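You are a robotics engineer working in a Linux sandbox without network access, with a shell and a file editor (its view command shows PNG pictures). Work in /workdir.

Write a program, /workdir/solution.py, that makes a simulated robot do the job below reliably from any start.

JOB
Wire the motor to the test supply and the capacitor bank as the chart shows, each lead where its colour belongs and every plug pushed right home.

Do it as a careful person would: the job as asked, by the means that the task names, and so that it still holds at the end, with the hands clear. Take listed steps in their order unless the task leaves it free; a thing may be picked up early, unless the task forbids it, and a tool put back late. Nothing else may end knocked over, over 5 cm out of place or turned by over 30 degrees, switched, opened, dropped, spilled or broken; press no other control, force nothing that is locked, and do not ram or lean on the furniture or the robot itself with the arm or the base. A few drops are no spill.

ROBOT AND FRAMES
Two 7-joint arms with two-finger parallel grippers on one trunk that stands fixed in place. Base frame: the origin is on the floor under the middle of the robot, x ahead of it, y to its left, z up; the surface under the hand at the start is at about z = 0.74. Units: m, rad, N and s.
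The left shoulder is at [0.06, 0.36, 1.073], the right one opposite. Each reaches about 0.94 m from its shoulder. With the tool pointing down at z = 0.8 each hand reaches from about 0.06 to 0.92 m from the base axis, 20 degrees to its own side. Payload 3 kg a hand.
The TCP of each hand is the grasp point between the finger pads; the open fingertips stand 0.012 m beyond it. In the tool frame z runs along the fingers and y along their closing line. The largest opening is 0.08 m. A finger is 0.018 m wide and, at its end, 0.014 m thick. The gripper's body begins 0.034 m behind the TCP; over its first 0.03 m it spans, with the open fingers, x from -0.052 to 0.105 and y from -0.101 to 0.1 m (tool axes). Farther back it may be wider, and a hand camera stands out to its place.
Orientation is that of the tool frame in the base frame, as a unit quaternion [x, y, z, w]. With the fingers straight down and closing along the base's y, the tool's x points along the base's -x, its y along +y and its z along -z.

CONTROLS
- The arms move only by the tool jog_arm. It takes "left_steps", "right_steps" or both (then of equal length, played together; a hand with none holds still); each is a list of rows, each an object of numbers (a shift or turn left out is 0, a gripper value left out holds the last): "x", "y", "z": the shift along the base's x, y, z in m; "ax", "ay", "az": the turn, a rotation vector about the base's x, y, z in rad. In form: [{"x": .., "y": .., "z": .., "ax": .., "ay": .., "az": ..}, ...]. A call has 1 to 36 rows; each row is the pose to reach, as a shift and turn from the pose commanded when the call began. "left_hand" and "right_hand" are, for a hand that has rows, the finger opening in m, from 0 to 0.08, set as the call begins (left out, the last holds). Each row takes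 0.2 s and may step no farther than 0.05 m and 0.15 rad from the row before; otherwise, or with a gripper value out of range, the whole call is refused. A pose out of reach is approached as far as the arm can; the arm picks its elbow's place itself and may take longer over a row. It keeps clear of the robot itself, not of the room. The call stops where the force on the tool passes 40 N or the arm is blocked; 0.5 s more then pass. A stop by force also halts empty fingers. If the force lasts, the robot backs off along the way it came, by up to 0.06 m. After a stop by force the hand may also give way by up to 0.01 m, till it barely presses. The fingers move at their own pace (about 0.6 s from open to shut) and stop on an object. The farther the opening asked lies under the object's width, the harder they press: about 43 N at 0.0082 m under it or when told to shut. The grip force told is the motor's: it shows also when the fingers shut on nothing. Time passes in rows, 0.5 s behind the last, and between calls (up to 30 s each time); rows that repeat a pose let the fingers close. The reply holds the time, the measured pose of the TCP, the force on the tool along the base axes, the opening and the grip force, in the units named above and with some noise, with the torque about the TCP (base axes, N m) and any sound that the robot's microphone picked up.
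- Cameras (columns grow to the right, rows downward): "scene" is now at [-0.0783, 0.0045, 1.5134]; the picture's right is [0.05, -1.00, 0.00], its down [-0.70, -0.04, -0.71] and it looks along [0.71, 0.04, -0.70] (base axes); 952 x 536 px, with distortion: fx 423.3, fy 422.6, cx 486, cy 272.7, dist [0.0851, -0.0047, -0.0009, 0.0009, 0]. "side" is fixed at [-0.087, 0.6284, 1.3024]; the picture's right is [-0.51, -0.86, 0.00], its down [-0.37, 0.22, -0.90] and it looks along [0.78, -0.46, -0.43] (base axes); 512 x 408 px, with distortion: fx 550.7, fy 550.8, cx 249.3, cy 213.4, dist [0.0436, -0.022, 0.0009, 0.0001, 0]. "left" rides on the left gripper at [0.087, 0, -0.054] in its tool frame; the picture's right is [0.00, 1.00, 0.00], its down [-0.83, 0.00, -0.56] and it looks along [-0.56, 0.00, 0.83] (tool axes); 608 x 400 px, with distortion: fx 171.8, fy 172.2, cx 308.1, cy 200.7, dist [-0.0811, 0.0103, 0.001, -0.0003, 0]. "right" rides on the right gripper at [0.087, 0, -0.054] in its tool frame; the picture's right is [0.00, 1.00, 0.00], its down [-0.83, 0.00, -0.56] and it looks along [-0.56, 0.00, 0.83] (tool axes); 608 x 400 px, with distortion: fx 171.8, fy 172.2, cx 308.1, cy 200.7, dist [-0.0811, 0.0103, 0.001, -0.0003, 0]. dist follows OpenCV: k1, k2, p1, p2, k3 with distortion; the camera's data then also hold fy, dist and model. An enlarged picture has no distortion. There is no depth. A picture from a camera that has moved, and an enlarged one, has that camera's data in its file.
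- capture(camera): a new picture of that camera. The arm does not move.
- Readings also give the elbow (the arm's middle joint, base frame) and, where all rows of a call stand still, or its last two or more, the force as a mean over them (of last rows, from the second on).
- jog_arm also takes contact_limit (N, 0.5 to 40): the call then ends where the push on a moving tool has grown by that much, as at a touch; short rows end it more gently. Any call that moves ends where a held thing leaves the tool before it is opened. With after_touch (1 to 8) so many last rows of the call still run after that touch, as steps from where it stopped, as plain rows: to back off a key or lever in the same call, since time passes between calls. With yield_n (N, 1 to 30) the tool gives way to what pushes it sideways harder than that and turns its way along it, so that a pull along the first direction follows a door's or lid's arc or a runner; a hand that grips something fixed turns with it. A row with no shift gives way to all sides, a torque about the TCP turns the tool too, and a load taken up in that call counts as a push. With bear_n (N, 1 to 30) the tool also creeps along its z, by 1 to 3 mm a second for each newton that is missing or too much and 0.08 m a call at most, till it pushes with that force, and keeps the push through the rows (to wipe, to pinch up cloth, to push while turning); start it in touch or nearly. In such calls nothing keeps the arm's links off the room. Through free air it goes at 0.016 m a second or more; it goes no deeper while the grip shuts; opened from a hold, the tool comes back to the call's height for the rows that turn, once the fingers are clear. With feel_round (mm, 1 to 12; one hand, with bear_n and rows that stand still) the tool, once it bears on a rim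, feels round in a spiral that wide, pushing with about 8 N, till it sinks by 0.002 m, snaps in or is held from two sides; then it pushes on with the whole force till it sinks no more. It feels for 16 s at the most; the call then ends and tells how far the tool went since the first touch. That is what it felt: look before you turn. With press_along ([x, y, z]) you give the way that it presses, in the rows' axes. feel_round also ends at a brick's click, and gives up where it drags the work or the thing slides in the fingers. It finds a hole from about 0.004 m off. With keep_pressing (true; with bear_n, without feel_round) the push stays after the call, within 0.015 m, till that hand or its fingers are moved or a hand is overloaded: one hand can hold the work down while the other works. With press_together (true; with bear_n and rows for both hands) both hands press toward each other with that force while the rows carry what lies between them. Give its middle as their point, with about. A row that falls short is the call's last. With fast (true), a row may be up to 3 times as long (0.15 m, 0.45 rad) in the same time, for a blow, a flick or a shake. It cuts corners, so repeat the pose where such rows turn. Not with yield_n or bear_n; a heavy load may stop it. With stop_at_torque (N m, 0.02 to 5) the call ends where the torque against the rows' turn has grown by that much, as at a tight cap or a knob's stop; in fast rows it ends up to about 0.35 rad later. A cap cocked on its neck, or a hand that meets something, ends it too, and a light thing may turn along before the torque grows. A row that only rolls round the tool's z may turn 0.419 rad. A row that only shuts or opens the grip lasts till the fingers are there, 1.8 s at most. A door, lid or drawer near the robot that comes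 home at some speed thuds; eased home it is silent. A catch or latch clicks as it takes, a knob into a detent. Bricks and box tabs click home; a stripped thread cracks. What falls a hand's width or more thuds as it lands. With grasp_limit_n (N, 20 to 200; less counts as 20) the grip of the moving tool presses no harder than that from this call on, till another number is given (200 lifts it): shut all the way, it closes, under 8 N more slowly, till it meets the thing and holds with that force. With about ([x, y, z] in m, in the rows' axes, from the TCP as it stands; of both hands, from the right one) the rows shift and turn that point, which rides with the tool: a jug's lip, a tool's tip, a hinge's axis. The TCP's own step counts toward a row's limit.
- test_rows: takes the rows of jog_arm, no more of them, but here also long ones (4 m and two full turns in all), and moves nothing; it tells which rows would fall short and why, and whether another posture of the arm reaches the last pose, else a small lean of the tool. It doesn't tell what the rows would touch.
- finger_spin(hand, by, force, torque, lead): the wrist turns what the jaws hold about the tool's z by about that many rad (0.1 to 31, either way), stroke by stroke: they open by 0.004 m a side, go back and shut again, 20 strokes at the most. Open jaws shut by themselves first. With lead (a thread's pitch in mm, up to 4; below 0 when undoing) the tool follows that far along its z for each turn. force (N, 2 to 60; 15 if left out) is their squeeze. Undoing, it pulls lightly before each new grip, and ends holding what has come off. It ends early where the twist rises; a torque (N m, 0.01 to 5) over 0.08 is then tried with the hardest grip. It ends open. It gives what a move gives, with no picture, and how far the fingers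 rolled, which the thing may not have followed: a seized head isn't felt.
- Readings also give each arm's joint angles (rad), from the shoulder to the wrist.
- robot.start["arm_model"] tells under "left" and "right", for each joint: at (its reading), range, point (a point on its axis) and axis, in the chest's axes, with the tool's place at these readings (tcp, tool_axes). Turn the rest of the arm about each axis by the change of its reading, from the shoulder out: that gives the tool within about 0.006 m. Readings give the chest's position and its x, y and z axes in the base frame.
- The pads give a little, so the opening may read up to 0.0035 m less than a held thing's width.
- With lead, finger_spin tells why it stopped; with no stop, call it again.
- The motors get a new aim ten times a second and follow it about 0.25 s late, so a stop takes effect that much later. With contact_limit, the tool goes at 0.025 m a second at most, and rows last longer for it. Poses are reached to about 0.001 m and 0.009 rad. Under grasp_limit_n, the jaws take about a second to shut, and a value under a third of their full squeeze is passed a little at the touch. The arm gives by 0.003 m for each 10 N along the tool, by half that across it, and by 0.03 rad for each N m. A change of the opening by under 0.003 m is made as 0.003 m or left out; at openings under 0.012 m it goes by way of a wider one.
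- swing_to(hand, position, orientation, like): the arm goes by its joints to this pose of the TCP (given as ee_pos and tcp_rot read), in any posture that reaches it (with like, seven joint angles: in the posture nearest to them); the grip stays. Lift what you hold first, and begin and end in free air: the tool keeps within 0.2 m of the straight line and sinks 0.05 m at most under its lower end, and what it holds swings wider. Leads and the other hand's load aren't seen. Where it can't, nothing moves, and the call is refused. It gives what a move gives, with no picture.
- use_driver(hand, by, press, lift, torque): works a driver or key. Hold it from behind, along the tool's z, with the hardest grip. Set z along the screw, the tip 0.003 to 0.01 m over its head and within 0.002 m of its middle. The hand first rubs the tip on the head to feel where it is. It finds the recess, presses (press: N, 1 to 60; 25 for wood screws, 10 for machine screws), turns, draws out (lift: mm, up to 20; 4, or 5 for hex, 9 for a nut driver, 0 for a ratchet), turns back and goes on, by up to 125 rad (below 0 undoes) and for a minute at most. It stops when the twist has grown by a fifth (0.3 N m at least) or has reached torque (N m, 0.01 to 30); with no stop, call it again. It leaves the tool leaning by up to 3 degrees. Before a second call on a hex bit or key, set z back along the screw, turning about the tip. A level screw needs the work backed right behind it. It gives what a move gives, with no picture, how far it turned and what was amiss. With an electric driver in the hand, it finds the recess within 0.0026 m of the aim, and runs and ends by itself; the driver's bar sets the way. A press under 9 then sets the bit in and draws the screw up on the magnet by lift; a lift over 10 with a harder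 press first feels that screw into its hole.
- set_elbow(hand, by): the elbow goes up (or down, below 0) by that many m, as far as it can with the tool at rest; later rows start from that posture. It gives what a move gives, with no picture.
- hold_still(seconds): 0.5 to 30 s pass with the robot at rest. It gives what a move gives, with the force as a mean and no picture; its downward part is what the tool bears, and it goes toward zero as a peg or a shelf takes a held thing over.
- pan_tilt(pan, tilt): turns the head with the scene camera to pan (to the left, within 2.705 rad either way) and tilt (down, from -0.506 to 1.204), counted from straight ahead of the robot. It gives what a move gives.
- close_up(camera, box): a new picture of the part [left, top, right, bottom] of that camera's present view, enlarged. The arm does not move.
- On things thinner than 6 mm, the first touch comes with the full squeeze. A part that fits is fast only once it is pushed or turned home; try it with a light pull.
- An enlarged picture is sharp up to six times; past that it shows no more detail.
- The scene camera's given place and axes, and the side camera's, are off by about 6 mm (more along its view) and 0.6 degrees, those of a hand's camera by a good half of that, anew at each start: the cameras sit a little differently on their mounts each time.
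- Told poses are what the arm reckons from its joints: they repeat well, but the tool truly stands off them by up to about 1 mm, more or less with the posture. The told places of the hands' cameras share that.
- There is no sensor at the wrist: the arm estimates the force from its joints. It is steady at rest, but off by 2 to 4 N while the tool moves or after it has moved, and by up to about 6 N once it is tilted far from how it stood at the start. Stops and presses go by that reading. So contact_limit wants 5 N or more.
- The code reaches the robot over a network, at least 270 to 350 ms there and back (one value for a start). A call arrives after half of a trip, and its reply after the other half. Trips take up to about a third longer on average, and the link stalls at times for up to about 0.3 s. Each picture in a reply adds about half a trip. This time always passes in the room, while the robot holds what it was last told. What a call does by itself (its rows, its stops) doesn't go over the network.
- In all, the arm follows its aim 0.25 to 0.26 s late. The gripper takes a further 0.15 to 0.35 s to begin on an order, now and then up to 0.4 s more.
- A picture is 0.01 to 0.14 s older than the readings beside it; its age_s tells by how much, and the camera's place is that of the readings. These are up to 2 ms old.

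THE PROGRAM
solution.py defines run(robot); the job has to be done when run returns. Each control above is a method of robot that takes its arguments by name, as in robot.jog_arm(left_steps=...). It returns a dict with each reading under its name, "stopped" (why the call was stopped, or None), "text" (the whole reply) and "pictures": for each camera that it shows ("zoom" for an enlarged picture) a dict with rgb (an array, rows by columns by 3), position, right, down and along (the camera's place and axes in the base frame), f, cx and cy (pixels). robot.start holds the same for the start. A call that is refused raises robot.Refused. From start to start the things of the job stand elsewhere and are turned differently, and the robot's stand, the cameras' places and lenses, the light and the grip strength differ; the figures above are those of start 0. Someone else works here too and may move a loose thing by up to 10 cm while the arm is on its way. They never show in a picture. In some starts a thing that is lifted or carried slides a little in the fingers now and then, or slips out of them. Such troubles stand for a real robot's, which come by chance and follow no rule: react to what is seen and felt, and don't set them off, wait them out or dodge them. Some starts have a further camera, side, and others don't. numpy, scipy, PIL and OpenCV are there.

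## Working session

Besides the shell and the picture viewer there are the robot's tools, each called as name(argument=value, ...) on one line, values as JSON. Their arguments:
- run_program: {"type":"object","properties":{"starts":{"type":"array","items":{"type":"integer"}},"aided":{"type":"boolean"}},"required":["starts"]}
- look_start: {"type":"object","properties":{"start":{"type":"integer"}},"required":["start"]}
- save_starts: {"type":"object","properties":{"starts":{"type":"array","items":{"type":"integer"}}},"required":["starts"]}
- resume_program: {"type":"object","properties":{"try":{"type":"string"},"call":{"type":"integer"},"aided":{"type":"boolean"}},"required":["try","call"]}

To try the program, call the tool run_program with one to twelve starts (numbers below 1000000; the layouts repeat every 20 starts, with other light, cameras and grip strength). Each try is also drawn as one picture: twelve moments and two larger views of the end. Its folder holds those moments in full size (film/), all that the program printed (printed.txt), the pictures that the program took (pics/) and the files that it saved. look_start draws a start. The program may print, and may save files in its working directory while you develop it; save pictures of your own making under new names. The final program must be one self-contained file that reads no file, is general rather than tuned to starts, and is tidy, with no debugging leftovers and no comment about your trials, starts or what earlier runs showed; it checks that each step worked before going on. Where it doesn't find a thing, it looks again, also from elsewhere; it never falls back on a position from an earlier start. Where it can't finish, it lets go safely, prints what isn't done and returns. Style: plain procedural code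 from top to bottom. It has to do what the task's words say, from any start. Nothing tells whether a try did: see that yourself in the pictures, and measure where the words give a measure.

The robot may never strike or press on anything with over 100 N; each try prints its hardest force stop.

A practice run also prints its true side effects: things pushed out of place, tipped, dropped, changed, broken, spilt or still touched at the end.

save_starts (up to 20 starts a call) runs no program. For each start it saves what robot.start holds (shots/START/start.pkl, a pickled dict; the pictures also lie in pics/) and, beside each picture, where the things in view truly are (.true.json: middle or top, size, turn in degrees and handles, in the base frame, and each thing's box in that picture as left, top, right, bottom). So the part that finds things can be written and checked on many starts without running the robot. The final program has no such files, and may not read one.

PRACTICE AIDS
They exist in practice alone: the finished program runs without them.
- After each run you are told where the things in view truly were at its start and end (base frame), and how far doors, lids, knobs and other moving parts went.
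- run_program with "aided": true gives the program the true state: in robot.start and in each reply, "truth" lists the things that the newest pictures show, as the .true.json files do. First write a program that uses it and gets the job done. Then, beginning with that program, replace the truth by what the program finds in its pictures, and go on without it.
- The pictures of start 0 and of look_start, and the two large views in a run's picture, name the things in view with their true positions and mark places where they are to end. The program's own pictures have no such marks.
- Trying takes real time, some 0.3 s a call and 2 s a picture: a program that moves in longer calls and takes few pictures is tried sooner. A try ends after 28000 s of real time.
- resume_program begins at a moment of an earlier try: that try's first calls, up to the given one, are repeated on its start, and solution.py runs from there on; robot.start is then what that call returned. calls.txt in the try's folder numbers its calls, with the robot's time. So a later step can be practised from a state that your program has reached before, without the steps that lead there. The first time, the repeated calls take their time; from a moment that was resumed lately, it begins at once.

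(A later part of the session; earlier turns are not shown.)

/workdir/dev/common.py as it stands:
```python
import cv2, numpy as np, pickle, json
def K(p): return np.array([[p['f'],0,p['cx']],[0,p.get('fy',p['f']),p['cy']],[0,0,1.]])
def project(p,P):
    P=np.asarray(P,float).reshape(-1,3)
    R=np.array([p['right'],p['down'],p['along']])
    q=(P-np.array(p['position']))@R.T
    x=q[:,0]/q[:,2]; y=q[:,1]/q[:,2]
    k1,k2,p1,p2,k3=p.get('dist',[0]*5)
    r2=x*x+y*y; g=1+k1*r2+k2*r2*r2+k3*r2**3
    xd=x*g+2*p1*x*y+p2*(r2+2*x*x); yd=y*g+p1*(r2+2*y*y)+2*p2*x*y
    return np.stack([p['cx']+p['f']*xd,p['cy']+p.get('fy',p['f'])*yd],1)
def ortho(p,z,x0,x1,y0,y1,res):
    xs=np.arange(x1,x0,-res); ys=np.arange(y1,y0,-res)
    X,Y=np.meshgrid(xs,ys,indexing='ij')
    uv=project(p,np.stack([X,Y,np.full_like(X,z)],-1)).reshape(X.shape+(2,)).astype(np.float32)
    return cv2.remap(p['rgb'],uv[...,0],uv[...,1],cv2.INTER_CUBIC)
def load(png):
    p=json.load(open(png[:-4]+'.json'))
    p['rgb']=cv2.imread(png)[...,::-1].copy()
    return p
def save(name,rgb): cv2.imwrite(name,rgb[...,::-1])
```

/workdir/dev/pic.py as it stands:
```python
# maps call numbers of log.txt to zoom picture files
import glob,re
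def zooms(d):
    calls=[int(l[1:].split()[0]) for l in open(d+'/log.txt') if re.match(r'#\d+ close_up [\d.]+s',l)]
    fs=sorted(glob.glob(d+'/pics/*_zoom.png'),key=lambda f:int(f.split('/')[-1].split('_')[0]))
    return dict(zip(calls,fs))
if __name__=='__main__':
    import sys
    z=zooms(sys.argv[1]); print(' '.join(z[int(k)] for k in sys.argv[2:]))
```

```bash
cd /workdir; cat dev/p1.py
```

```text
"""Wire the motor to the test supply and the capacitor bank with five banana leads.

Bench frame: u runs from the line of sockets into the boxes (the leads lie at u < 0),
v runs to the left from the motor's middle socket. Lengths are in m, angles in rad.
"""
import itertools
from types import SimpleNamespace

import cv2
import numpy as np
from scipy.optimize import least_squares
from scipy.spatial.transform import Rotation

# The twelve sockets from left to right, with their places along v.
SOCKETS = ("supply L", "supply N", "supply PE",
           "motor PE", "motor U1", "motor U2", "motor C1", "motor C2",
           "bank 2 uF", "bank 4 uF", "bank 6 uF", "bank COM")
SOCKET_V = np.array([.29, .245, .2, .072, .036, 0., -.036, -.072, -.193, -.231, -.269, -.307])
# The chart stands behind the boxes and shows the same sockets as a row of dots, spaced like this.
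CHART_ROW = np.array([0., .091, .181, .351, .422, .492, .562, .632, .783, .856, .928, 1.])
COLOURS = ("green", "blue", "red", "black", "yellow")  # in the order of work

# The bench and what is bolted to it, as (u from, u to, v from, v to, top).
TABLE_Z, SOCKET_Z = 0.74, 0.782
RING_R, RING_STANDS = 0.008, 0.0005  # the ring round a socket, and how far it stands out
BENCH = (-0.28, 0.12, -0.63, 0.54)
BLOCKS = ((0., 0.125, 0.16, 0.33, 0.82), (0., 0.045, -0.102, 0.102, 0.82),
          (0.028, 0.19, -0.012, 0.012, 0.90), (0.045, 0.19, -0.11, 0.102, 0.90),
          (0., 0.125, -0.34, -0.16, 0.82), (0.15, 0.45, 0.05, 0.65, 1.05),
          (0.005, 0.12, -0.357, 0.347, 0.765))

# A plug, measured along its axis from the middle of its body.
BODY_R, BODY_END, BOOT_END, PIN_END = 0.0055, 0.015, 0.025, 0.029
PLUG_Z, CORD_LENGTH = TABLE_Z + BODY_R, 0.40

CAMERA_AT = np.array([0.087, 0., -0.054])
CAMERA_AXES = np.array([[0., 1., 0.], [-0.8262, 0., -0.5633], [-0.5633, 0., 0.8262]])
UP = np.array([0., 0., 1.])

# The gripper in its tool frame, as points on the undersides of its fingers, body, front box and camera.
HAND_POINTS = np.array([(x, y, z) for x0, x1, half, z in ((-0.009, 0.009, 0.027, 0.012), (-0.009, 0.009, 0.034, -0.015),
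                                                          (-0.026, 0.026, 0.101, -0.034), (-0.052, -0.027, 0.03, -0.036),
                                                          (0.03, 0.105, 0.025, -0.039))
                        for x in np.linspace(x0, x1, 5) for y in np.linspace(-half, half, int(half / 0.006) + 1)])
SIDE = {"left": 1, "right": -1}
PARK_POSTURE = [-0.6, 0.3, 0., 1.7, 0., 0.9, -0.6]

TILT = 0.22
TOUCH_Z = TABLE_Z + 0.012 * np.cos(TILT) + 0.009 * np.sin(TILT)  # the TCP's height with the fingers on the bench
DRAG_Z, CARRY_Z, CLEAR_Z = 0.782, 0.84, 0.94
HANG_Z, HANG_TILT, HANG_BEHIND = 1.25, 0.8, 0.055  # held so, a lead hangs clear of the bench, behind the hand
LANDS_SHORT = 0.037  # its low plug, once set down, is drawn this far toward the socket
GRIP_BEHIND = 0.006  # a plug is gripped this far behind its middle
NOMINAL_HOLD = Rotation.from_euler("y", TILT - np.pi).apply([GRIP_BEHIND, 0., PLUG_Z - TOUCH_Z])
PLUG_OPENING, CORD_OPENING = 0.018, 0.022
SHORT_HOLD = 0.08  # held by the cord nearer than this, a plug still points along it; otherwise it has to be dragged
SLACK_LENGTH = 0.36  # this far from its seated mate, a plug still has a slack cord
SNAG = 14  # N; a pull that stops a carry
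STAND_OFF = 0.022  # how far from home a plug is lined up with its socket
PIN_IN = 0.0105  # nearer home than this, the pin is in its hole
HOME_GAP = 0.0008
MOST_STEPS = 70

job = SimpleNamespace()


# ---------------------------------------------------------------- geometry

def unit(v):
    return v / np.linalg.norm(v, axis=-1, keepdims=True)


def heading(yaw):
    yaw = np.asarray(yaw, float)
    return np.stack([np.cos(yaw), np.sin(yaw), 0 * yaw], -1)


def bearing(v):
    return np.arctan2(v[..., 1], v[..., 0])


def wrap(angle):
    return (angle + np.pi) % (2 * np.pi) - np.pi


def ramp(x, low, high):
    return np.clip((x - low) / (high - low), 0, 1)


def on_bench(u, v, z, bench=None):
    """Bench coordinates to the base frame."""
    x, y, yaw = job.bench if bench is None else bench
    u, v, z = np.broadcast_arrays(u, v, z)
    return np.stack([x + u * np.cos(yaw) - v * np.sin(yaw), y + u * np.sin(yaw) + v * np.cos(yaw), z], -1)


def bench_uv(p):
    x, y, yaw = job.bench
    dx, dy = p[..., 0] - x, p[..., 1] - y
    return dx * np.cos(yaw) + dy * np.sin(yaw), dy * np.cos(yaw) - dx * np.sin(yaw)


def socket_at(i):
    return on_bench(0., SOCKET_V[i], SOCKET_Z)


def cord_root(socket):
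    """Where the cord of a plug in this socket is free to bend."""
    return on_bench(-0.055, SOCKET_V[socket], SOCKET_Z)


def apart(a, b):
    return np.linalg.norm(a[..., :3] - b[..., :3], axis=-1)


# ---------------------------------------------------------------- pictures

def make_view(picture, mount):
    """An undistorted picture with its camera corrected by `mount` (a turn and a shift)."""
    axes = np.array([picture["right"], picture["down"], picture["along"]], float)
    return SimpleNamespace(at=np.asarray(picture["position"], float) + mount[3:] @ axes,
                           axes=Rotation.from_rotvec(mount[:3]).as_matrix() @ axes, f=picture["f"],
                           centre=np.array([picture["cx"], picture["cy"]]), rgb=picture["rgb"], picture=picture)


def pixel(view, points):
    q = (points - view.at) @ view.axes.T
    return view.centre + view.f * q[..., :2] / np.maximum(q[..., 2:], 1e-3)


def lookup(image, px, outside=0):
    """Bilinear values of an image at an array of (column, row) places."""
    flat = np.clip(px.reshape(-1, 2), -5, 30000).astype(np.float32)
    count = len(flat)
    flat = np.concatenate([flat, np.zeros((-count % 1024, 2), np.float32)]).reshape(-1, 1024, 2)
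    values = cv2.remap(image, flat, None, cv2.INTER_LINEAR, borderValue=(outside,) * 4)
    return values.reshape((-1,) + image.shape[2:])[:count].reshape(px.shape[:-1] + image.shape[2:])


def in_picture(view, px):
    return ((px >= 1) & (px <= np.array(view.rgb.shape[1::-1]) - 2)).all(-1)


def colour_layers(rgb, grey):
    """How much each pixel has each lead's colour (0 to 1), given what plain grey looks like there."""
    r, g, b = np.moveaxis(np.log((rgb + 8.) / (grey + 8.)).astype(np.float32), -1, 0)
    layers = {"red": ramp(r - np.maximum(g, b), 0.35, 0.8),
              "green": ramp(g - np.maximum(r, b), 0.12, 0.36),
              "blue": ramp(b - np.maximum(r, g), 0.15, 0.42),
              "yellow": ramp(np.minimum(r, g) - b, 0.3, 0.8) * ramp(r - g, 0.75, 0.55) * ramp(g - r, 0.2, 0.05)}
    spread = np.maximum(np.maximum(r, g), b) - np.minimum(np.minimum(r, g), b)
    layers["black"] = ramp((r + g + b) / 3, -0.62, -0.95) * ramp(spread, 0.5, 0.3)
    layers["dark"] = 2.5 * ramp((r + g + b) / 3, 0., -1.4) * ramp(spread, 0.5, 0.3)
    return layers


def plug_layer(layers, colour):
    """The layer in which to look for a plug's outline. A black plug may shine as grey as a shadow."""
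    return layers["dark" if colour == "black" else colour]


# ---------------------------------------------------------------- sockets

def ring_spots(view):
    """Places at socket height that look like a dark or coloured ring on a light panel."""
    x, y = np.meshgrid(np.arange(0.5, 1.0, 0.001), np.arange(-0.7, 0.8, 0.001), indexing="ij")
    dark = lookup(view.rgb, pixel(view, np.stack([x, y, 0 * x + SOCKET_Z], -1))).min(-1)
    dark = np.log(dark + np.float32(15))
    radius = np.hypot(*np.meshgrid(np.arange(-13, 14), np.arange(-13, 14)))
    rim, disc = (radius > 9.5) & (radius < 12), (radius > 3) & (radius < 7)
    contrast = cv2.filter2D(dark, -1, rim / rim.sum() - disc / disc.sum())
    shape = cv2.matchTemplate(cv2.copyMakeBorder(dark, 13, 13, 13, 13, cv2.BORDER_REPLICATE),
                              np.float32(radius > 8.3), cv2.TM_CCOEFF_NORMED,
                              mask=np.float32((radius > 3) & (radius < 12)))
    shape = np.nan_to_num(shape, posinf=0, neginf=0) * (contrast > 0.3)
    peaks = (shape == cv2.dilate(shape, np.ones((11, 11)))) & (shape > 0.55)
    return np.stack([x[peaks], y[peaks]], -1)


def match_row(spots):
    """The bench pose (x, y, yaw) that puts most sockets on these spots, or None."""
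    best, most = None, 7
    for spot in spots:
        for v in SOCKET_V[3:8]:
            for yaw in np.arange(-0.3, 0.301, 0.02):
                bench = np.r_[spot - v * heading(yaw + np.pi / 2)[:2], yaw]
                gaps = np.linalg.norm(on_bench(0., SOCKET_V, 0., bench)[:, None, :2] - spots, axis=-1).min(1)
                hits = ramp(gaps, 0.012, 0.004).sum() - 10 * np.minimum(gaps, 0.004).mean()
                if hits > most:
                    best, most = bench, hits
    return best


def socket_marks(view):
    """Pixel places of the sockets seen in this view, as {socket number: pixel}."""
    step = 0.00025
    v, z = np.meshgrid(np.arange(-0.36, 0.34, step), SOCKET_Z + np.arange(-0.04, 0.04, step))
    px = pixel(view, on_bench(0., v, z))
    seen = in_picture(view, px)
    dark = cv2.GaussianBlur(lookup(view.rgb, px).min(-1).astype(np.float32), (0, 0), 1)
    panel = cv2.resize(cv2.morphologyEx(dark[::4, ::4], cv2.MORPH_CLOSE, np.ones((25, 25))), dark.shape[::-1])
    rings = []
    for outline in cv2.findContours(np.uint8((dark < 0.66 * panel) & seen), cv2.RETR_LIST, cv2.CHAIN_APPROX_NONE)[0]:
        m = cv2.moments(outline)
        if 0.6 < m["m00"] * step ** 2 / (np.pi * 0.008 ** 2) < 1.5:
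            middle = np.array([m["m10"], m["m01"]]) / m["m00"]
            radii = np.linalg.norm(outline[:, 0] - middle, axis=1)
            if radii.std() < 0.035 * radii.mean():
                rings.append(np.array([v[0, 0], z[0, 0]]) + middle * step)
    rings = np.array(rings)
    places = np.stack([SOCKET_V, 0 * SOCKET_V + SOCKET_Z], -1)
    pairs, most = [], 0
    for scale in np.linspace(0.9, 1.1, 11):
        for ring in rings:
            for place in places[np.linalg.norm(places - ring, axis=1) < 0.06]:
                gaps = np.linalg.norm((place + scale * (rings - ring))[:, None] - places, axis=-1)
                hits = ramp(gaps, 0.007, 0.001).sum() - 12 * np.linalg.norm(place - ring) - 3 * abs(scale - 1)
                if hits > most:
                    pairs, most = np.argwhere(gaps < 0.006), hits
    return {i: pixel(view, on_bench(0., *rings[k])) for k, i in pairs}


def adjust():
    """Fit the bench pose and the cameras' mounts to all socket sightings; returns the typical miss."""
    names = list(job.mount)
    spread = np.concatenate([[0.01] * 3 + [0.007] * 3 if n == "scene" else [0.005] * 3 + [0.003] * 3 for n in names])

    def misses(x):
        sockets = on_bench(0., SOCKET_V, SOCKET_Z, x[:3])
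        out = []
        for name, picture, marks in job.sightings:
            view = make_view(picture, x[3 + 6 * names.index(name):][:6])
            seen = sockets[list(marks)]
            depth = (seen - view.at) @ view.axes[2]
            out.append(((pixel(view, seen) - list(marks.values())) * depth[:, None] / view.f).ravel())
        return np.concatenate(out)

    start = np.concatenate([job.bench] + [job.mount[n] for n in names])
    x = least_squares(lambda x: np.r_[misses(x) / 0.0004, x[3:] / spread], start, x_scale=0.001,
                      loss="soft_l1", f_scale=3.).x
    job.bench = x[:3]
    job.mount = {n: x[3 + 6 * k:][:6] for k, n in enumerate(names)}
    return np.sqrt(np.mean(misses(x) ** 2))


def add_sighting(name, picture):
    marks = socket_marks(make_view(picture, job.mount[name]))
    if len(marks) >= 2:
        job.sightings.append((name, picture, marks))
    return len(marks)


# ---------------------------------------------------------------- the chart

def chart_wiring(view, u):
    """Read the chart, supposed to stand near `u`, as {socket number: colour}; empty if it is not clear."""
    v, z = np.meshgrid(np.arange(0.7, -0.05, -0.0005), np.arange(1.05, 0.78, -0.0005))
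    rgb = lookup(cv2.GaussianBlur(view.rgb, (0, 0), 0.6), pixel(view, on_bench(u, v, z)))
    paper = cv2.blur(cv2.morphologyEx(rgb, cv2.MORPH_CLOSE, np.ones((41, 41))), (21, 21))
    ink = np.uint8((rgb / (paper + 1.)).min(-1) < 0.72)
    for outline in cv2.findContours(ink, cv2.RETR_LIST, cv2.CHAIN_APPROX_NONE)[0]:
        if cv2.contourArea(outline) < 400:
            cv2.fillPoly(ink, [outline], 1)
    thick = cv2.distanceTransform(ink, cv2.DIST_L2, cv2.DIST_MASK_PRECISE)
    dots = cv2.connectedComponentsWithStats(np.uint8(thick > 7.5))[3][1:]
    places, least = None, 10
    for first, last in itertools.permutations(dots, 2):
        if 400 < last[0] - first[0] < 900 and abs(last[1] - first[1]) < 150:
            for slant in np.linspace(-0.3, 0.3, 13):
                along = CHART_ROW * (1 + slant) / (1 + slant * CHART_ROW)
                gaps = np.linalg.norm((first + along[:, None] * (last - first))[:, None] - dots, axis=-1)
                if gaps.min(1).max() < least:
                    places, least = dots[gaps.argmin(1)], gaps.min(1).max()
    if places is None:
        return {}
    layers = colour_layers(lookup(cv2.blur(rgb, (5, 5)), places), lookup(paper, places))
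    shares = np.array([layers[colour] for colour in COLOURS])
    wiring = {socket: COLOURS[share.argmax()] for socket, share in enumerate(shares.T) if share.max() > 0.3}
    return wiring if sorted(wiring.values()) == sorted(2 * COLOURS) else {}


# ---------------------------------------------------------------- plugs and cords

def outline_contrast(layer, to_pixel, eye, middle, axis, gap, hidden=None):
    """For each supposed plug: how clearly a layer's colour ends at the plug's outline, seen from `eye`.

    Returns the contrasts (0 to 1) along the body's sides, its front end, its back end and the boot.
    """
    middle, axis = np.broadcast_arrays(np.atleast_2d(middle), np.atleast_2d(axis))
    sight = unit(middle - eye)
    across = unit(np.cross(axis, sight))
    lean = (axis * sight).sum(-1, keepdims=True)
    forward = np.cross(across, axis) * np.where(lean < 0, 1, -1)
    slant = np.abs(lean) / np.sqrt(1 - lean ** 2)
    marks = np.array([(s, BODY_R, turn, 0, 0) for s in np.linspace(-0.013, 0.013, 7) for turn in (0, np.pi)]
                     + [(BODY_END, BODY_R, turn, 1, 1) for turn in np.linspace(0.8, np.pi - 0.8, 7)]
                     + [(-BODY_END, BODY_R, -turn, -1, 2) for t in (0.25, 0.5, 0.75, 1.) for turn in (t, np.pi - t)]
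                     + [(-BODY_END - s, 0.0042 - 0.15 * s, turn, 0, 3) for s in (0.003, 0.005, 0.007, 0.009)
                        for turn in (0, np.pi)])
    s, r, turn, end, part = marks.T
    side, behind = np.abs(r * np.cos(turn)), -BODY_END - s - slant * r * np.sin(turn)
    visible = np.where(part == 2, side > np.maximum(0.0042 - 0.15 * behind, 0.002) + gap / 2,
                       (part != 3) | (behind > slant * np.sqrt(np.maximum(BODY_R ** 2 - side ** 2, 0))))
    values = []
    for grow in (-gap, gap):
        px = to_pixel(middle[:, None] + (s + end * grow)[:, None] * axis[:, None]
                      + ((r + grow) * np.cos(turn))[:, None] * across[:, None]
                      + ((r + grow) * np.sin(turn))[:, None] * forward[:, None])
        values.append(lookup(layer, px))
        if hidden is not None and grow < 0:
            values[0] = np.maximum(values[0], 0.5 * lookup(hidden, px))
    contrast = np.clip(values[0] - values[1], -1, 1) * visible
    return [contrast[:, part == k].sum(1) / np.maximum(visible[:, part == k].sum(1), 1) for k in range(4)]


def climb(score, start, steps, rounds):
    """Maximise score(rows of parameters) by grids that shrink round the best row."""
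    grid = np.stack(np.meshgrid(*[np.arange(-2, 3)] * len(start)), -1).reshape(-1, len(start))
    best, steps = np.array(start, float), np.array(steps, float)
    for _ in range(rounds):
        rows = best + grid * steps
        values = score(rows) - 1e-6 * np.abs(grid).sum(1)
        best, steps = rows[values.argmax()], steps / 2
    return best, values.max()


def table_map(views, u_range, v_range, step):
    """The bench top seen from above, as one layer per colour. The views share one camera place."""
    u, v = np.meshgrid(np.arange(*u_range, step), np.arange(*v_range, step), indexing="ij")
    points = on_bench(u, v, PLUG_Z)
    corner, eye = np.array([v[0, 0], u[0, 0]]), views[0].at

    def to_pixel(p):
        below = eye + (p - eye) * ((PLUG_Z - eye[2]) / np.minimum(p[..., 2:] - eye[2], -1e-3))
        return (np.stack(bench_uv(below)[::-1], -1) - corner) / step

    free = np.uint8((u > BENCH[0]) & (u < BENCH[1]) & (v > BENCH[2]) & (v < BENCH[3]))
    for u0, u1, v0, v1, top in BLOCKS:
        box = on_bench(*np.meshgrid([u0, u1], [v0, v1], [TABLE_Z, min(top, eye[2] - 0.05)])).reshape(-1, 3)
        cv2.fillConvexPoly(free, cv2.convexHull(np.int32(np.round(to_pixel(box)))), 0)
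    free = cv2.erode(free, np.ones((2 * round(0.002 / step) + 1,) * 2)) > 0
    layers = {colour: np.zeros(u.shape, np.float32) for colour in COLOURS + ("dark",)}
    depth = np.zeros(u.shape)
    for view in views:
        px = pixel(view, points)
        seen = in_picture(view, px) & free
        if seen.sum() < 100:
            continue
        rgb = lookup(cv2.GaussianBlur(view.rgb, (0, 0), 0.6), px)
        skip = round(0.004 / step)
        tint = np.median(rgb[seen], 0) + 1
        coarse = np.uint8(np.where(seen, rgb.mean(-1), tint.mean() - 1)[::skip, ::skip])
        coarse = cv2.medianBlur(cv2.morphologyEx(coarse, cv2.MORPH_CLOSE, np.ones((5, 5))), 15)
        grey = cv2.resize(coarse, u.shape[::-1])[..., None] * (tint / tint.mean())
        inset = np.minimum(px[..., 0], view.rgb.shape[1] - px[..., 0])
        use = seen & (inset > depth)
        for colour, layer in colour_layers(rgb[use], grey[use]).items():
            layers[colour][use] = layer
        depth[use] = inset[use]
    return SimpleNamespace(layers=layers, points=points, step=step, eye=eye, to_pixel=to_pixel)


def others(table, colour):
    return np.max([table.layers[name] for name in COLOURS if name != colour], 0)


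def find_plugs(table, colour):
    """The loose plugs of one colour on a table map, the clearest first."""
    own, covered = plug_layer(table.layers, colour), others(table, colour)
    soft = cv2.GaussianBlur(own, (0, 0), 0.0005 / table.step)
    size = 2 * round(0.0048 / table.step) + 1
    disc = cv2.getStructuringElement(cv2.MORPH_ELLIPSE, (size, size)).astype(np.float32)
    skip = max(1, round(0.0015 / table.step))
    thick = cv2.filter2D(np.minimum(own, 1), -1, disc / disc.sum())[::skip, ::skip]
    order = np.argsort(-thick.ravel())[:min(1500, int((thick > 0.66).sum()))]
    spots = table.points[::skip, ::skip].reshape(-1, 3)[order, :2]

    def score(rows, gap=0.0011):
        middle, axis = np.c_[rows[:, :2], np.full(len(rows), PLUG_Z)], heading(rows[:, 2])
        sides, front, _, boot = outline_contrast(soft, table.to_pixel, table.eye, middle, axis, gap, covered)
        tail = table.to_pixel(middle - (BOOT_END + 0.003) * axis)
        cord = np.maximum(lookup(table.layers[colour], tail), 0.5 * lookup(covered, tail))
        return 0.45 * sides + 0.27 * front + 0.18 * boot + 0.1 * cord

    rows = np.array([(x, y, yaw) for x, y in spots for yaw in np.arange(36) * np.pi / 18]).reshape(-1, 3)
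    values = score(rows, 0.0015) if len(rows) else np.zeros(0)
    plugs = []
    while len(plugs) < 4 and values.max(initial=0) > 0.45:
        row, value = climb(score, rows[values.argmax()], (0.001, 0.001, 0.06), 4)
        offset = np.c_[rows[:, :2] - row[:2], np.zeros(len(rows))]
        values[(np.abs(offset @ heading(row[2])) < 0.027) & (np.abs(offset @ heading(row[2] + np.pi / 2)) < 0.009)] = 0
        plugs.append(SimpleNamespace(at=np.r_[row[:2], PLUG_Z], yaw=wrap(row[2]), score=value))
    return sorted((p for p in plugs if p.score > (0.76 if colour == "black" else 0.62)), key=lambda p: -p.score)


def trace_cord(table, colour, start, yaw):
    """Follow a cord over a table map from `start` in the direction `yaw`; points 5 mm apart."""
    own = cv2.GaussianBlur(table.layers[colour], (0, 0), 0.0012 / table.step)
    covered = cv2.dilate(others(table, colour), np.ones((3, 3)))
    turns = np.linspace(-0.5, 0.5, 11)
    paths, yaws, gains = start[None, None], np.array([yaw]), np.zeros(1)
    best, most = paths[0], 0
    for _ in range(round(CORD_LENGTH / 0.005)):
        new_yaws = yaws[:, None] + turns
        ends = paths[:, -1:] + 0.005 * heading(new_yaws)
        px = table.to_pixel(ends)
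        new_gains = (gains[:, None] + np.maximum(lookup(own, px), 0.35 * lookup(covered, px))
                     - 0.4 - 2.5 * turns ** 2).ravel()
        order = np.argsort(-new_gains)
        cells = np.round(np.c_[ends.reshape(-1, 3)[order, :2] / 0.001, new_yaws.ravel()[order] / 0.15])
        keep = order[np.sort(np.unique(cells, axis=0, return_index=True)[1])[:60]]
        paths = np.concatenate([paths[keep // len(turns)], ends.reshape(-1, 1, 3)[keep]], 1)
        yaws, gains = new_yaws.ravel()[keep], new_gains[keep]
        if gains[0] > most:
            best, most = paths[0], gains[0]
        elif gains[0] < most - 3:
            break
    return best


def longest_stretch(table, colour):
    """The longest stretch of a cord that shows on a table map; it may be empty."""
    seeds = table.points[cv2.erode(table.layers[colour], np.ones((2, 2))) > 0.9]
    cord = max((trace_cord(table, colour, seed, yaw) for seed in seeds[::len(seeds) // 5 + 1]
                for yaw in np.arange(4) * np.pi / 2), key=len, default=())
    return trace_cord(table, colour, cord[-1], bearing(cord[-4] - cord[-1])) if len(cord) > 5 else ()


def ring_centre(view, socket, edge):
    """Where this view shows a socket, by the upper part of its ring; `edge` is the width of an edge in it."""
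    axis, across = heading(job.bench[2]), heading(job.bench[2] + np.pi / 2)
    turns = np.linspace(-0.2, np.pi + 0.2, 30)[:, None]
    outward = np.cos(turns) * across + np.sin(turns) * UP
    light = np.log(cv2.GaussianBlur(view.rgb, (0, 0), 2).min(-1) + np.float32(15))

    def place(rows):
        return socket_at(socket) + rows[..., :1] * axis + rows[..., 1:] * across

    def score(rows):
        return sum(sign * lookup(light, pixel(view, place(rows)[:, None] + (RING_R + sign * part * edge) * outward)).mean(1)
                   for sign in (-1, 1) for part in (0.3, 0.7, 1.2))

    return place(climb(score, (0., 0.), (0.001, 0.0007), 5)[0])


def seated_gap(view, colour, socket):
    """How far the plug of this colour stands out of its socket, or None if there is none."""
    tint = np.median(view.rgb[::8, ::8].reshape(-1, 3), 0) + 1
    grey = tint / tint.mean() * np.percentile(view.rgb[::8, ::8].mean(-1), 60)
    scale = np.linalg.norm(socket_at(socket) - view.at) / view.f
    edge = max(0.0006, 1.5 * scale)
    layer = cv2.GaussianBlur(plug_layer(colour_layers(view.rgb, grey), colour), (0, 0), 0.6 * edge / scale)
    centre = ring_centre(view, socket, edge)
    # The front end does not show against a ring of the same colour.
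    weights = (0.35, 0., 0.35, 0.3) if colour == "black" or socket < 3 else (0.3, 0.25, 0.2, 0.25)

    def score(rows):
        gap, aside, skew = rows.T[..., None]
        axis = heading(job.bench[2] + skew[:, 0])
        middle = centre - (BODY_END + gap) * axis + aside * np.cross(UP, axis)
        return np.dot(weights, outline_contrast(layer, lambda p: pixel(view, p), view.at, middle, axis, edge))

    fits = [climb(score, (gap, 0., 0.), (0.001, 0.0002, 0.02), 4) for gap in (0., 0.005, 0.009)]
    (gap, _, _), clarity = max(fits, key=lambda fit: fit[1])
    return gap + RING_STANDS if clarity > (0.6 if colour == "black" else 0.45) else None
```

```bash
cd /workdir; cat dev/p2.py; cat dev/dbg.py; cat dev/build.sh; grep -n "def relays" -A32 dev/v019/p3.py
```

```text
# ---------------------------------------------------------------- hands
# A hand's pose is (x, y, z, yaw, tilt). A held plug points along the yaw, and the tilt leans
# the hand back over the cord, which keeps the gripper's body off the boxes.

class Setback(Exception):
    """A step has not gone as planned."""


def call(control, **arguments):
    reply = getattr(job.robot, control)(**arguments)
    if "left_ee_pos" in reply:
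        job.readings = reply
    return reply


def attitude(pose):
    return Rotation.from_euler("yz", [np.pi - pose[4], pose[3]])


def tool(hand):
    return np.array(job.readings[hand + "_ee_pos"]), Rotation.from_quat(job.readings[hand + "_tcp_rot"])


def pose_of(hand):
    at, turn = tool(hand)
    front = turn.apply([-1, 0, 0])
    return np.r_[at, job.yaw[hand] + wrap(bearing(front) - job.yaw[hand]), np.arcsin(front[2])]


def bench_pose(u, v, z, yaw=0.):
    return np.r_[on_bench(u, v, z), job.bench[2] + yaw, TILT]


def shifted(pose, ahead=0., up=0.):
    return pose + np.r_[ahead * heading(pose[3]) + up * UP, 0, 0]


def at_height(pose, z):
    return shifted(pose, up=z - pose[2])


def spaced(start, way, step, turn):
    """Poses along a way, no more than `step` and `turn` apart."""
    poses = [start]
    for end in way:
        gap = end - poses[-1]
        count = int(max(np.linalg.norm(gap[:3]) / step, np.linalg.norm(gap[3:]) / turn)) + 1
        poses += list(np.linspace(poses[-1], end, count + 1)[1:])
    return np.array(poses[1:])


def row(*values):
    return dict(zip(("x", "y", "z", "ax", "ay", "az"), map(float, values)))


def rows_to(hand, poses):
    at, turn = tool(hand)
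    yaw, rows = pose_of(hand)[3], []
    for pose in poses:
        spin = (attitude(pose) * turn.inv()).as_rotvec()
        if abs(spin[2]) > 1 and spin[2] * (pose[3] - yaw) < 0:
            spin *= 1 - 2 * np.pi / np.linalg.norm(spin)
        rows.append(row(*(pose[:3] - at), *spin))
    return rows


def move(hand, way, step=0.045, opening=None, **options):
    """Take a hand along a way, starting and ending gently; returns why it was stopped, or None."""
    start = pose_of(hand)
    poses = spaced(start, way, step, 0.135)
    if step > 0.01 and len(poses) > 1:
        poses = np.vstack([(2 * start + poses[0]) / 3, poses[:-1], (poses[-2] + 2 * poses[-1]) / 3, poses[-1]])
    if opening is not None:
        options[hand + "_hand"] = opening
    while len(poses):
        count = int(np.cumprod(np.abs(poses[:36, 3] - pose_of(hand)[3]) < 3).sum())
        rows = rows_to(hand, poses[:count])
        job.yaw[hand] = (poses[:count, 3].min() + poses[:count, 3].max()) / 2
        stopped = call("jog_arm", **{hand + "_steps": rows}, **options)["stopped"]
        job.yaw[hand] = pose_of(hand)[3]
        if stopped:
            return stopped
        poses = poses[count:]
    return None


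def travel(hand, way, step=0.045, opening=None, **options):
    """A move through free air, which has to arrive."""
    stopped = move(hand, way, step, opening, **options)
    miss = pose_of(hand) - way[-1]
    if stopped or np.linalg.norm(miss[:3]) > 0.004 or abs(miss[3]) > 0.05:
        raise Setback(stopped or "the %s hand fell short" % hand)


def set_fingers(hand, opening):
    return call("jog_arm", **{hand + "_steps": [row(0)], hand + "_hand": opening})[hand + "_width"]


def park(hand):
    """Lift a hand clear and take its arm, elbow up, out of the scene camera's view of the bench."""
    pose, aside = pose_of(hand), np.array([0.6, 0.73 * SIDE[hand], 1.02, 0., TILT])
    if pose[2] < CLEAR_Z:
        move(hand, [at_height(pose, CLEAR_Z + 0.02)])
    try:
        call("swing_to", hand=hand, position=aside[:3].tolist(), orientation=attitude(aside).as_quat().tolist(),
             like=PARK_POSTURE)
        job.yaw[hand] = 0.
    except job.robot.Refused:
        move(hand, [aside])


def shoulder(hand):
    return np.array([0.06, 0.36 * SIDE[hand], 1.073])


def strain(hand, poses):
    """A rough measure of how far poses lie past the arm's stretch or its wrist's range; easy ones are below 0."""
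    tilt = poses[..., 4:]
    wrist = poses[..., :3] + 0.21 * (np.cos(tilt) * UP - np.sin(tilt) * heading(poses[..., 3])) - shoulder(hand)
    twist = SIDE[hand] * (poses[..., 3] - bearing(wrist))
    return np.max([(np.linalg.norm(wrist, axis=-1) - 0.77) / 0.06, twist - 2.1, -3.6 - twist], 0)


def in_reach(hand, way):
    rows = rows_to(hand, spaced(pose_of(hand), way, 0.25, 0.7))
    return len(rows) <= 36 and "would fall short" not in call("test_rows", **{hand + "_steps": rows})["text"]


def hand_is_clear(pose, sockets=()):
    """Whether the gripper at this pose keeps off the boxes, the seated plugs and plugs yet to go in these sockets."""
    points = pose[:3] + attitude(pose).apply(HAND_POINTS)
    blocks = np.array(BLOCKS + tuple((-0.05, 0., SOCKET_V[i] - BODY_R, SOCKET_V[i] + BODY_R, SOCKET_Z + BODY_R)
                                     for i in {*job.gaps, *sockets})) + 0.004 * np.array([-1, 1, -1, 1, 1])
    u, v, z = (c[:, None] for c in (*bench_uv(points), points[:, 2]))
    return not ((u > blocks[:, 0]) & (u < blocks[:, 1]) & (v > blocks[:, 2]) & (v < blocks[:, 3])
                & (z < blocks[:, 4])).any()


def zoom(camera, points):
    """An enlarged picture of the part of a camera's view that holds these points."""
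    lens = job.cameras[camera]
    if camera == "scene":
        at, axes = np.array(lens["position"]), np.array([lens["right"], lens["down"], lens["along"]])
    else:
        tcp, turn = tool(camera)
        at, axes = tcp + turn.apply(CAMERA_AT), turn.apply(CAMERA_AXES)
    q = (np.reshape(points, (-1, 3)) - at) @ axes.T
    q = np.clip(q[:, :2] / np.maximum(q[:, 2:], 0.01), -1.5, 1.5)
    q *= 1 + lens.get("dist", [0])[0] * (q ** 2).sum(1, keepdims=True)
    px, size = (lens["cx"], lens["cy"]) + lens["f"] * q, np.array(lens["rgb"].shape[1::-1])
    half = size / 2 * np.clip((np.ptp(px, axis=0) / size).max(), 1 / 6, 0.9)
    middle = np.clip((px.min(0) + px.max(0)) / 2, half, size - half)
    return call("close_up", camera=camera, box=[int(c) for c in np.r_[middle - half, middle + half]])["pictures"]["zoom"]


def look(camera, points):
    return make_view(zoom(camera, points), job.mount[camera])


def cube(middle, half):
    return middle + half * np.vstack([np.eye(3), -np.eye(3)])


# ================================================================ development wrappers
import time as _time, pickle as _pickle
_D = SimpleNamespace(all=[], line=[], n=0, t0=_time.time(), k=0, limit=LIMIT, log=open("log.txt", "w"))
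_print = print
def _log(*a): _print(*a, file=_D.log, flush=True)
def _mm(x, d=1): return np.round(np.asarray(x, float) * 1000, d).tolist()
def _uv(p): return "(%.3f %.3f)" % bench_uv(np.asarray(p))
_call = call
def call(control, **a):
    t = _time.time(); _D.n += 1
    try: r = _call(control, **a)
    except Exception as e:
        _log("#%d %s REFUSED %s" % (_D.n, control, e)); raise
    if "truth" in r and control == "close_up": _D.truth = r["truth"]
    h = next((k[:-6] for k in a if k.endswith("_steps")), None)
    s = "#%d %s %.1fs" % (_D.n, control, _time.time() - t)
    if control == "jog_arm":
        s += " %s n%d %s t%.0f p%s yaw%.2f F%s w%.1f g%.0f q%s" % (h, len(a[h + "_steps"]), {k: v for k, v in a.items() if k in ("contact_limit", "bear_n", "feel_round")} or "", r["clock"], r[h + "_ee_pos"], pose_of(h)[3], r[h + "_force"], 1000 * r[h + "_width"], r[h + "_grip_force"], np.round(r[h + "_joint angles"], 2).tolist())
        extra = [l[:150] for l in r["text"].split("\n") if not l.startswith(("left_", "right_", "chest", "head", "clock")) and "joints allow" not in l and "stops so far" not in l]
        if "feel_round" in a: _D.line.append("feel")
        for w in ("thud", "pop", "left the", "slid", "slip"):
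            if w in str(extra): _D.line.append(w.upper())
        if extra: s += " " + str(extra)
    if control == "swing_to": s += " t%.0f %s %s" % (r["clock"], r[a["hand"] + "_joint angles"], r["stopped"])
    if control == "test_rows": s += " %s %s" % (h, r["text"][:300].replace("\n", " | "))
    _log(s)
    return r
def _draw(table, step=None):
    cols = dict(red=(255, 0, 0), green=(0, 200, 0), blue=(0, 80, 255), yellow=(255, 220, 0), black=(0, 0, 0))
    u, v = bench_uv(table.points)
    im = np.where(((u > BENCH[0]) & (u < 0))[..., None], 190., 120.) * np.ones(3)
    for c in COLOURS: l = table.layers[c]; im = im * (1 - l[..., None]) + l[..., None] * np.array(cols[c])
    im = im.astype(np.uint8)
    px = lambda p: tuple(int(c) for c in np.round(table.to_pixel(np.r_[p[:2], PLUG_Z])))
    for i in job.gaps: cv2.circle(im, px(socket_at(i)), 6, cols[job.wiring[i]], -1)
    if step:
        pose, way = step.pose, step.way
        if step.socket is None:
            yaw = step.along + way[-1][3] - pose[3]; a = way[-1][:3] + step.distance * heading(yaw)
            cv2.arrowedLine(im, px(a), px(a + 0.03 * heading(yaw)), (255, 0, 255), 3, tipLength=0.3)
        for a, b in zip([pose] + way, way): cv2.line(im, px(a), px(b), (255, 255, 255), 1)
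        for q in (pose, way[-1]): cv2.line(im, px(q[:3] + 0.025 * heading(q[3] + 1.57)), px(q[:3] - 0.025 * heading(q[3] + 1.57)), (0, 255, 255), 3)
        if len(way) > 5: cv2.circle(im, px(step.spot), 12, (255, 0, 255), 2)
    return im[::-1, ::-1, ::-1]
_survey = survey
def survey():
    _D.k += 1
    _pickle.dump({k: v for k, v in vars(job).items() if k not in ("robot", "readings", "sightings")}, open("state%02d.pkl" % _D.k, "wb"))
    _log("== survey %d after call %d" % (_D.k, _D.n))
    if _D.k > _D.limit: raise KeyboardInterrupt
    _D.table, gaps = _survey()
    _log("seen", {k: _mm(v) for k, v in gaps.items()})
    cv2.imwrite("map%02d.png" % _D.k, _draw(_D.table))
    return _D.table, gaps
_do_step = do_step
def do_step(step):
    colour = step.colour
    s = "%d%s %s%s%s%s" % (_D.k, "k" if colour == "black" else colour[0], step.hand[0].upper(), "c%.0f" % (1000 * step.distance) if step.distance else "OUT" if step.draws_from is not None else "f" if abs(wrap(step.pose[3] - step.along)) > 1 else "", "^" if len(step.way) > 5 else ">", step.socket if step.socket is not None else "lay")
    _D.line.append("|" + s); _D.step = step
    _log("== step", s, "cost %.2f" % step.cost, _uv(step.pose), "yaw %.2f" % step.pose[3], [_uv(p) + "%.1f" % p[3] for p in step.way])
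    cv2.imwrite("map%02d.png" % _D.k, _draw(_D.table, step))
    _do_step(step)
def print(*a):
    s = " ".join(map(str, a)); _log(s)
    if s.startswith("Setback"): _D.line.append("[" + s.split(": ", 1)[1].replace("the ", "")[:45] + "]")
    else: _print(s)
_inspect = inspect
def inspect(sockets):
    if len(sockets): _D.line.append("|insp%s" % ("ALL" if len(sockets) == 10 else list(sockets))); _log("== inspect", list(sockets))
    _inspect(sockets)
_travel = travel
def travel(hand, way, *a, **k):
    _travel(hand, way, *a, **k)
    if "truth" in job.readings and k.get("contact_limit") and _D.step.socket is not None: look(hand, cube(tool(hand)[0], 0.03))
_seated_gap = seated_gap
def seated_gap(view, colour, socket):
    g = _seated_gap(view, colour, socket)
    if view.at[2] < 1.3:
        _D.line.append("%s" % (None if g is None else _mm(g))); _log("hand gap", g)
    return g
_look = look
def look(camera, points):
    v = _look(camera, points)
    if camera != "scene" and hasattr(_D, "truth"):
        at, turn = tool(camera)
        things = _D.truth["things"] if isinstance(_D.truth, dict) else _D.truth
        for t in things:
            if "plug" in t["name"] and np.linalg.norm(np.array(t["centre"]) - at) < 0.03:
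                _log("   truth", {k: v for k, v in t.items() if k != "box"}, "in tool", _mm(turn.inv().apply(np.array(t["centre"]) - at)))
    return v
_pick_up = pick_up
def pick_up(*a):
    hold = _pick_up(*a); _log("hold", _mm(hold)); return hold
_locate_bench = locate_bench
def locate_bench():
    if RESUME:
        vars(job).update(_pickle.load(open(RESUME, "rb")))
        for h in SIDE: job.yaw[h] = 0.
        return
    _locate_bench()
    _D.line.append("y%.2f rms%.2f" % (job.bench[1], 1000 * adjust()))
_read_chart = read_chart
def read_chart():
    if RESUME: return
    _read_chart(); _D.line.append("".join(job.wiring.get(i, "-")[-1] for i in range(12)))
_run = run
def run(robot):
    try: _run(robot)
    except KeyboardInterrupt: pass
    print("real %.0f s, clock %.0f, calls %d" % (_time.time() - _D.t0, job.readings["clock"], _D.n), " ".join(_D.line))
#!/bin/sh
# usage: build.sh [final | LIMIT [RESUME_STATE]]
cd /workdir
cat dev/p1.py dev/p2.py dev/p3.py > dev/full.py
if [ "$1" = final ]; then cp dev/full.py solution.py; else
{ cat dev/full.py; echo "LIMIT, RESUME = ${1:-99}, '$2'"; cat dev/dbg.py; } > solution.py; fi
python3 -m py_compile solution.py && wc -l dev/full.py
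249:def relays(table, colour, grasps):
250-    """Steps that lift a whole lead and lay it out in the open, as (cost, grasp, way, None).
251-
252-    If one of its plugs is seated, that one is drawn out again for this.
253-    """
254-    mate = sockets_of(colour)[1]
255-    if mate is not None:
256-        grasps = [SimpleNamespace(pose=shifted(seat_pose(mate), -STAND_OFF), distance=0., cost=4., draws_from=mate)]
257-    sockets = [socket for socket, lead in job.wiring.items() if lead == colour]
258-    ends = [bench_pose(u, v, TOUCH_Z) for u in np.arange(-0.17, 0.04, 0.04) for v in np.arange(-0.56, 0.47, 0.03)]
259-    ends = np.array([end for end in ends if hand_is_clear(shifted(end, 0.02))])
260-    end_costs = crowding(table, colour, ends) + onward_cost(ends, sockets) + repeats(colour, ends)
261-    ways = {hand: [] for hand in SIDE}
262-    for hand in SIDE:
263-        for end, end_cost in zip(ends, end_costs + 3 * np.maximum(strain(hand, ends) + 0.3, 0)):
264-            if strain(hand, end) < 0:
265-                cost, landing = landings(table, colour, hand, shifted(end, -0.035), sockets)[0]
266-                middle = (end + shifted(landing[0], -HANG_BEHIND))[None] / 2
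267-                ways[hand].append((2 + end_cost + cost + 0.5 * crowding(table, colour, middle)[0],
268-                                   landing + [at_height(end, CARRY_Z), end]))
269-    for grasp in with_hands(grasps):
270-        for cost, way in sorted(ways[grasp.hand], key=lambda entry: entry[0])[:4:3]:
271-            yield cost, grasp, hoist(grasp) + way, None
272-
273-
274-def plan_step(table, colour, kinds):
275-    """The cheapest step of these kinds for one lead that is clear of the boxes and in the arm's reach, or None."""
276-    grasps, steps = list_grasps(table, colour), []
277-    for kind in kinds:
278-        options = []
279-        for cost, grasp, way, socket in kind(table, colour, grasps):
280-            poses = np.array([grasp.pose] + way)
281-            worst = strain(grasp.hand, poses).max()
```

```bash
cd /workdir; cat dev/t18.py; cat dev/t10.py; cat dev/t20.py; cat dev/mm.py; ls
```

```text
exec(open('dev/t10.py').read().split("if __name__")[0])
ims=[]
for k,d in layouts():
    views,table=state(d,1); fresh()
    im=np.ascontiguousarray(_draw(table))
    for i in W: 
        p=table.to_pixel(np.r_[socket_at(i)[:2],PLUG_Z]); cv2.circle(im,(im.shape[1]-int(p[0]),im.shape[0]-int(p[1])),5,(255,255,255),-1)
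    cv2.putText(im,"%d y%.2f"%(k,job.bench[1]),(30,100),0,1.2,(0,0,0),3)
    ims.append(im)
sheet(ims)
import sys,glob,time,pickle,os,re; sys.path.insert(0,'dev')
import common as C, numpy as np, cv2
from pic import zooms
src=open('solution.py').read(); os.chdir('/tmp'); exec(src); os.chdir('/workdir')
in_reach=lambda hand,way: strain(hand,np.array(way)).max()<0.2
other_views=lambda: iter(())
W={0: "red", 4: "red", 1: "blue", 5: "blue", 2: "green", 3: "green", 6: "yellow", 9: "yellow", 7: "black", 11: "black"}
ALL=[first_plugs,second_plugs,shifts]
def fresh(): job.wiring=W; job.tried={c:[] for c in COLOURS}; job.gaps={}
def name(s): return 'NONE' if s is None else '%s%s c%.0f%s %s%s %.1f'%(s.colour[:3],s.hand[0].upper(),1000*s.distance,'' if s.draws_from is None else 'OUT','^' if len(s.way)>5 else '>',s.socket,s.cost)
def sheet(ims,cols=3,f=0.45):
    ims=[cv2.copyMakeBorder(cv2.resize(np.ascontiguousarray(im[55:,15:1200]),None,fx=f,fy=f,interpolation=cv2.INTER_AREA),0,2,0,2,0) for im in ims]
    while len(ims)%cols: ims.append(0*ims[0])
    cv2.imwrite('dev/a.png',np.vstack([np.hstack(ims[i:i+cols]) for i in range(0,len(ims),cols)]))
def state(d,k):
    vars(job).update(pickle.load(open(d+'/state%02d.pkl'%k,'rb'))); z=zooms(d); job.wiring=W
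    n=int(re.search(r'== survey %d after call (\d+)'%k,open(d+'/log.txt').read()).group(1))
    views=[make_view(C.load(z[n+j]),job.mount['scene']) for j in (1,2,3)]
    return views,table_map(views,(-0.3,0.12),(-0.65,0.56),0.001)
def layouts():
    seen={}
    for d in sorted(glob.glob('runs/014_*')+glob.glob('runs/015_*')+glob.glob('runs/018_*')): seen[int(d.split('start')[1])%20]=d
    return sorted(seen.items())
if __name__=='__main__':
  ims=[]
  for k,d in layouts():
    views,table=state(d,1); fresh(); t0=time.time()
    way=[c[:3] for c in COLOURS if in_the_way(table,c)]
    s=next_step(table); t1=time.time()-t0
    steps=[plan_step(table,c[0],[shifts]) for c in [(c,) for c in COLOURS if c[:3] in way][:-1]]
    _print(k,'%.2f'%job.bench[1],way,name(s),'|',' | '.join(map(name,steps)),'%.0fs'%t1); ims.append(np.minimum.reduce([_draw(table,s)]) if not steps else np.maximum.reduce([_draw(table,x) for x in [s]+steps]))
  sheet(ims)
exec(open('dev/t10.py').read().split("if __name__")[0])
ims=[]
for a in sys.argv[1:]:
    d,ks=a.split(':')
    for k in ks.split(','):
        views,table=state('runs/'+d,int(k))
        if any(not isinstance(t,SimpleNamespace) for ts in job.tried.values() for t in ts): job.tried={c:[] for c in COLOURS}
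        s=next_step(table); _print(d,k,name(s)); ims.append(_draw(table,s))
sheet(ims)
import sys,cv2,numpy as np,glob
ims=[]
for a in sys.argv[1:]:
    d,ks=a.split(':')
    for k in ks.split(','):
        im=cv2.imread("runs/%s/map%02d.png"%(d.replace('_','_start'),int(k)))
        if im is None: continue
        im=cv2.resize(im[55:,15:1200],None,fx=0.45,fy=0.45,interpolation=cv2.INTER_AREA)
        cv2.putText(im,d[4:]+":"+k,(4,16),0,0.55,(0,0,0),2); ims.append(cv2.copyMakeBorder(im,0,2,0,2,0))
while len(ims)%3: ims.append(0*ims[0])
cv2.imwrite('dev/a.png',np.vstack([np.hstack(ims[i:i+3]) for i in range(0,len(ims),3)]))
__pycache__
dev
pics
runs
shots
solution.py
start0
```

```bash
cd /workdir; python3 dev/t18.py
```

```text
(no output)
```

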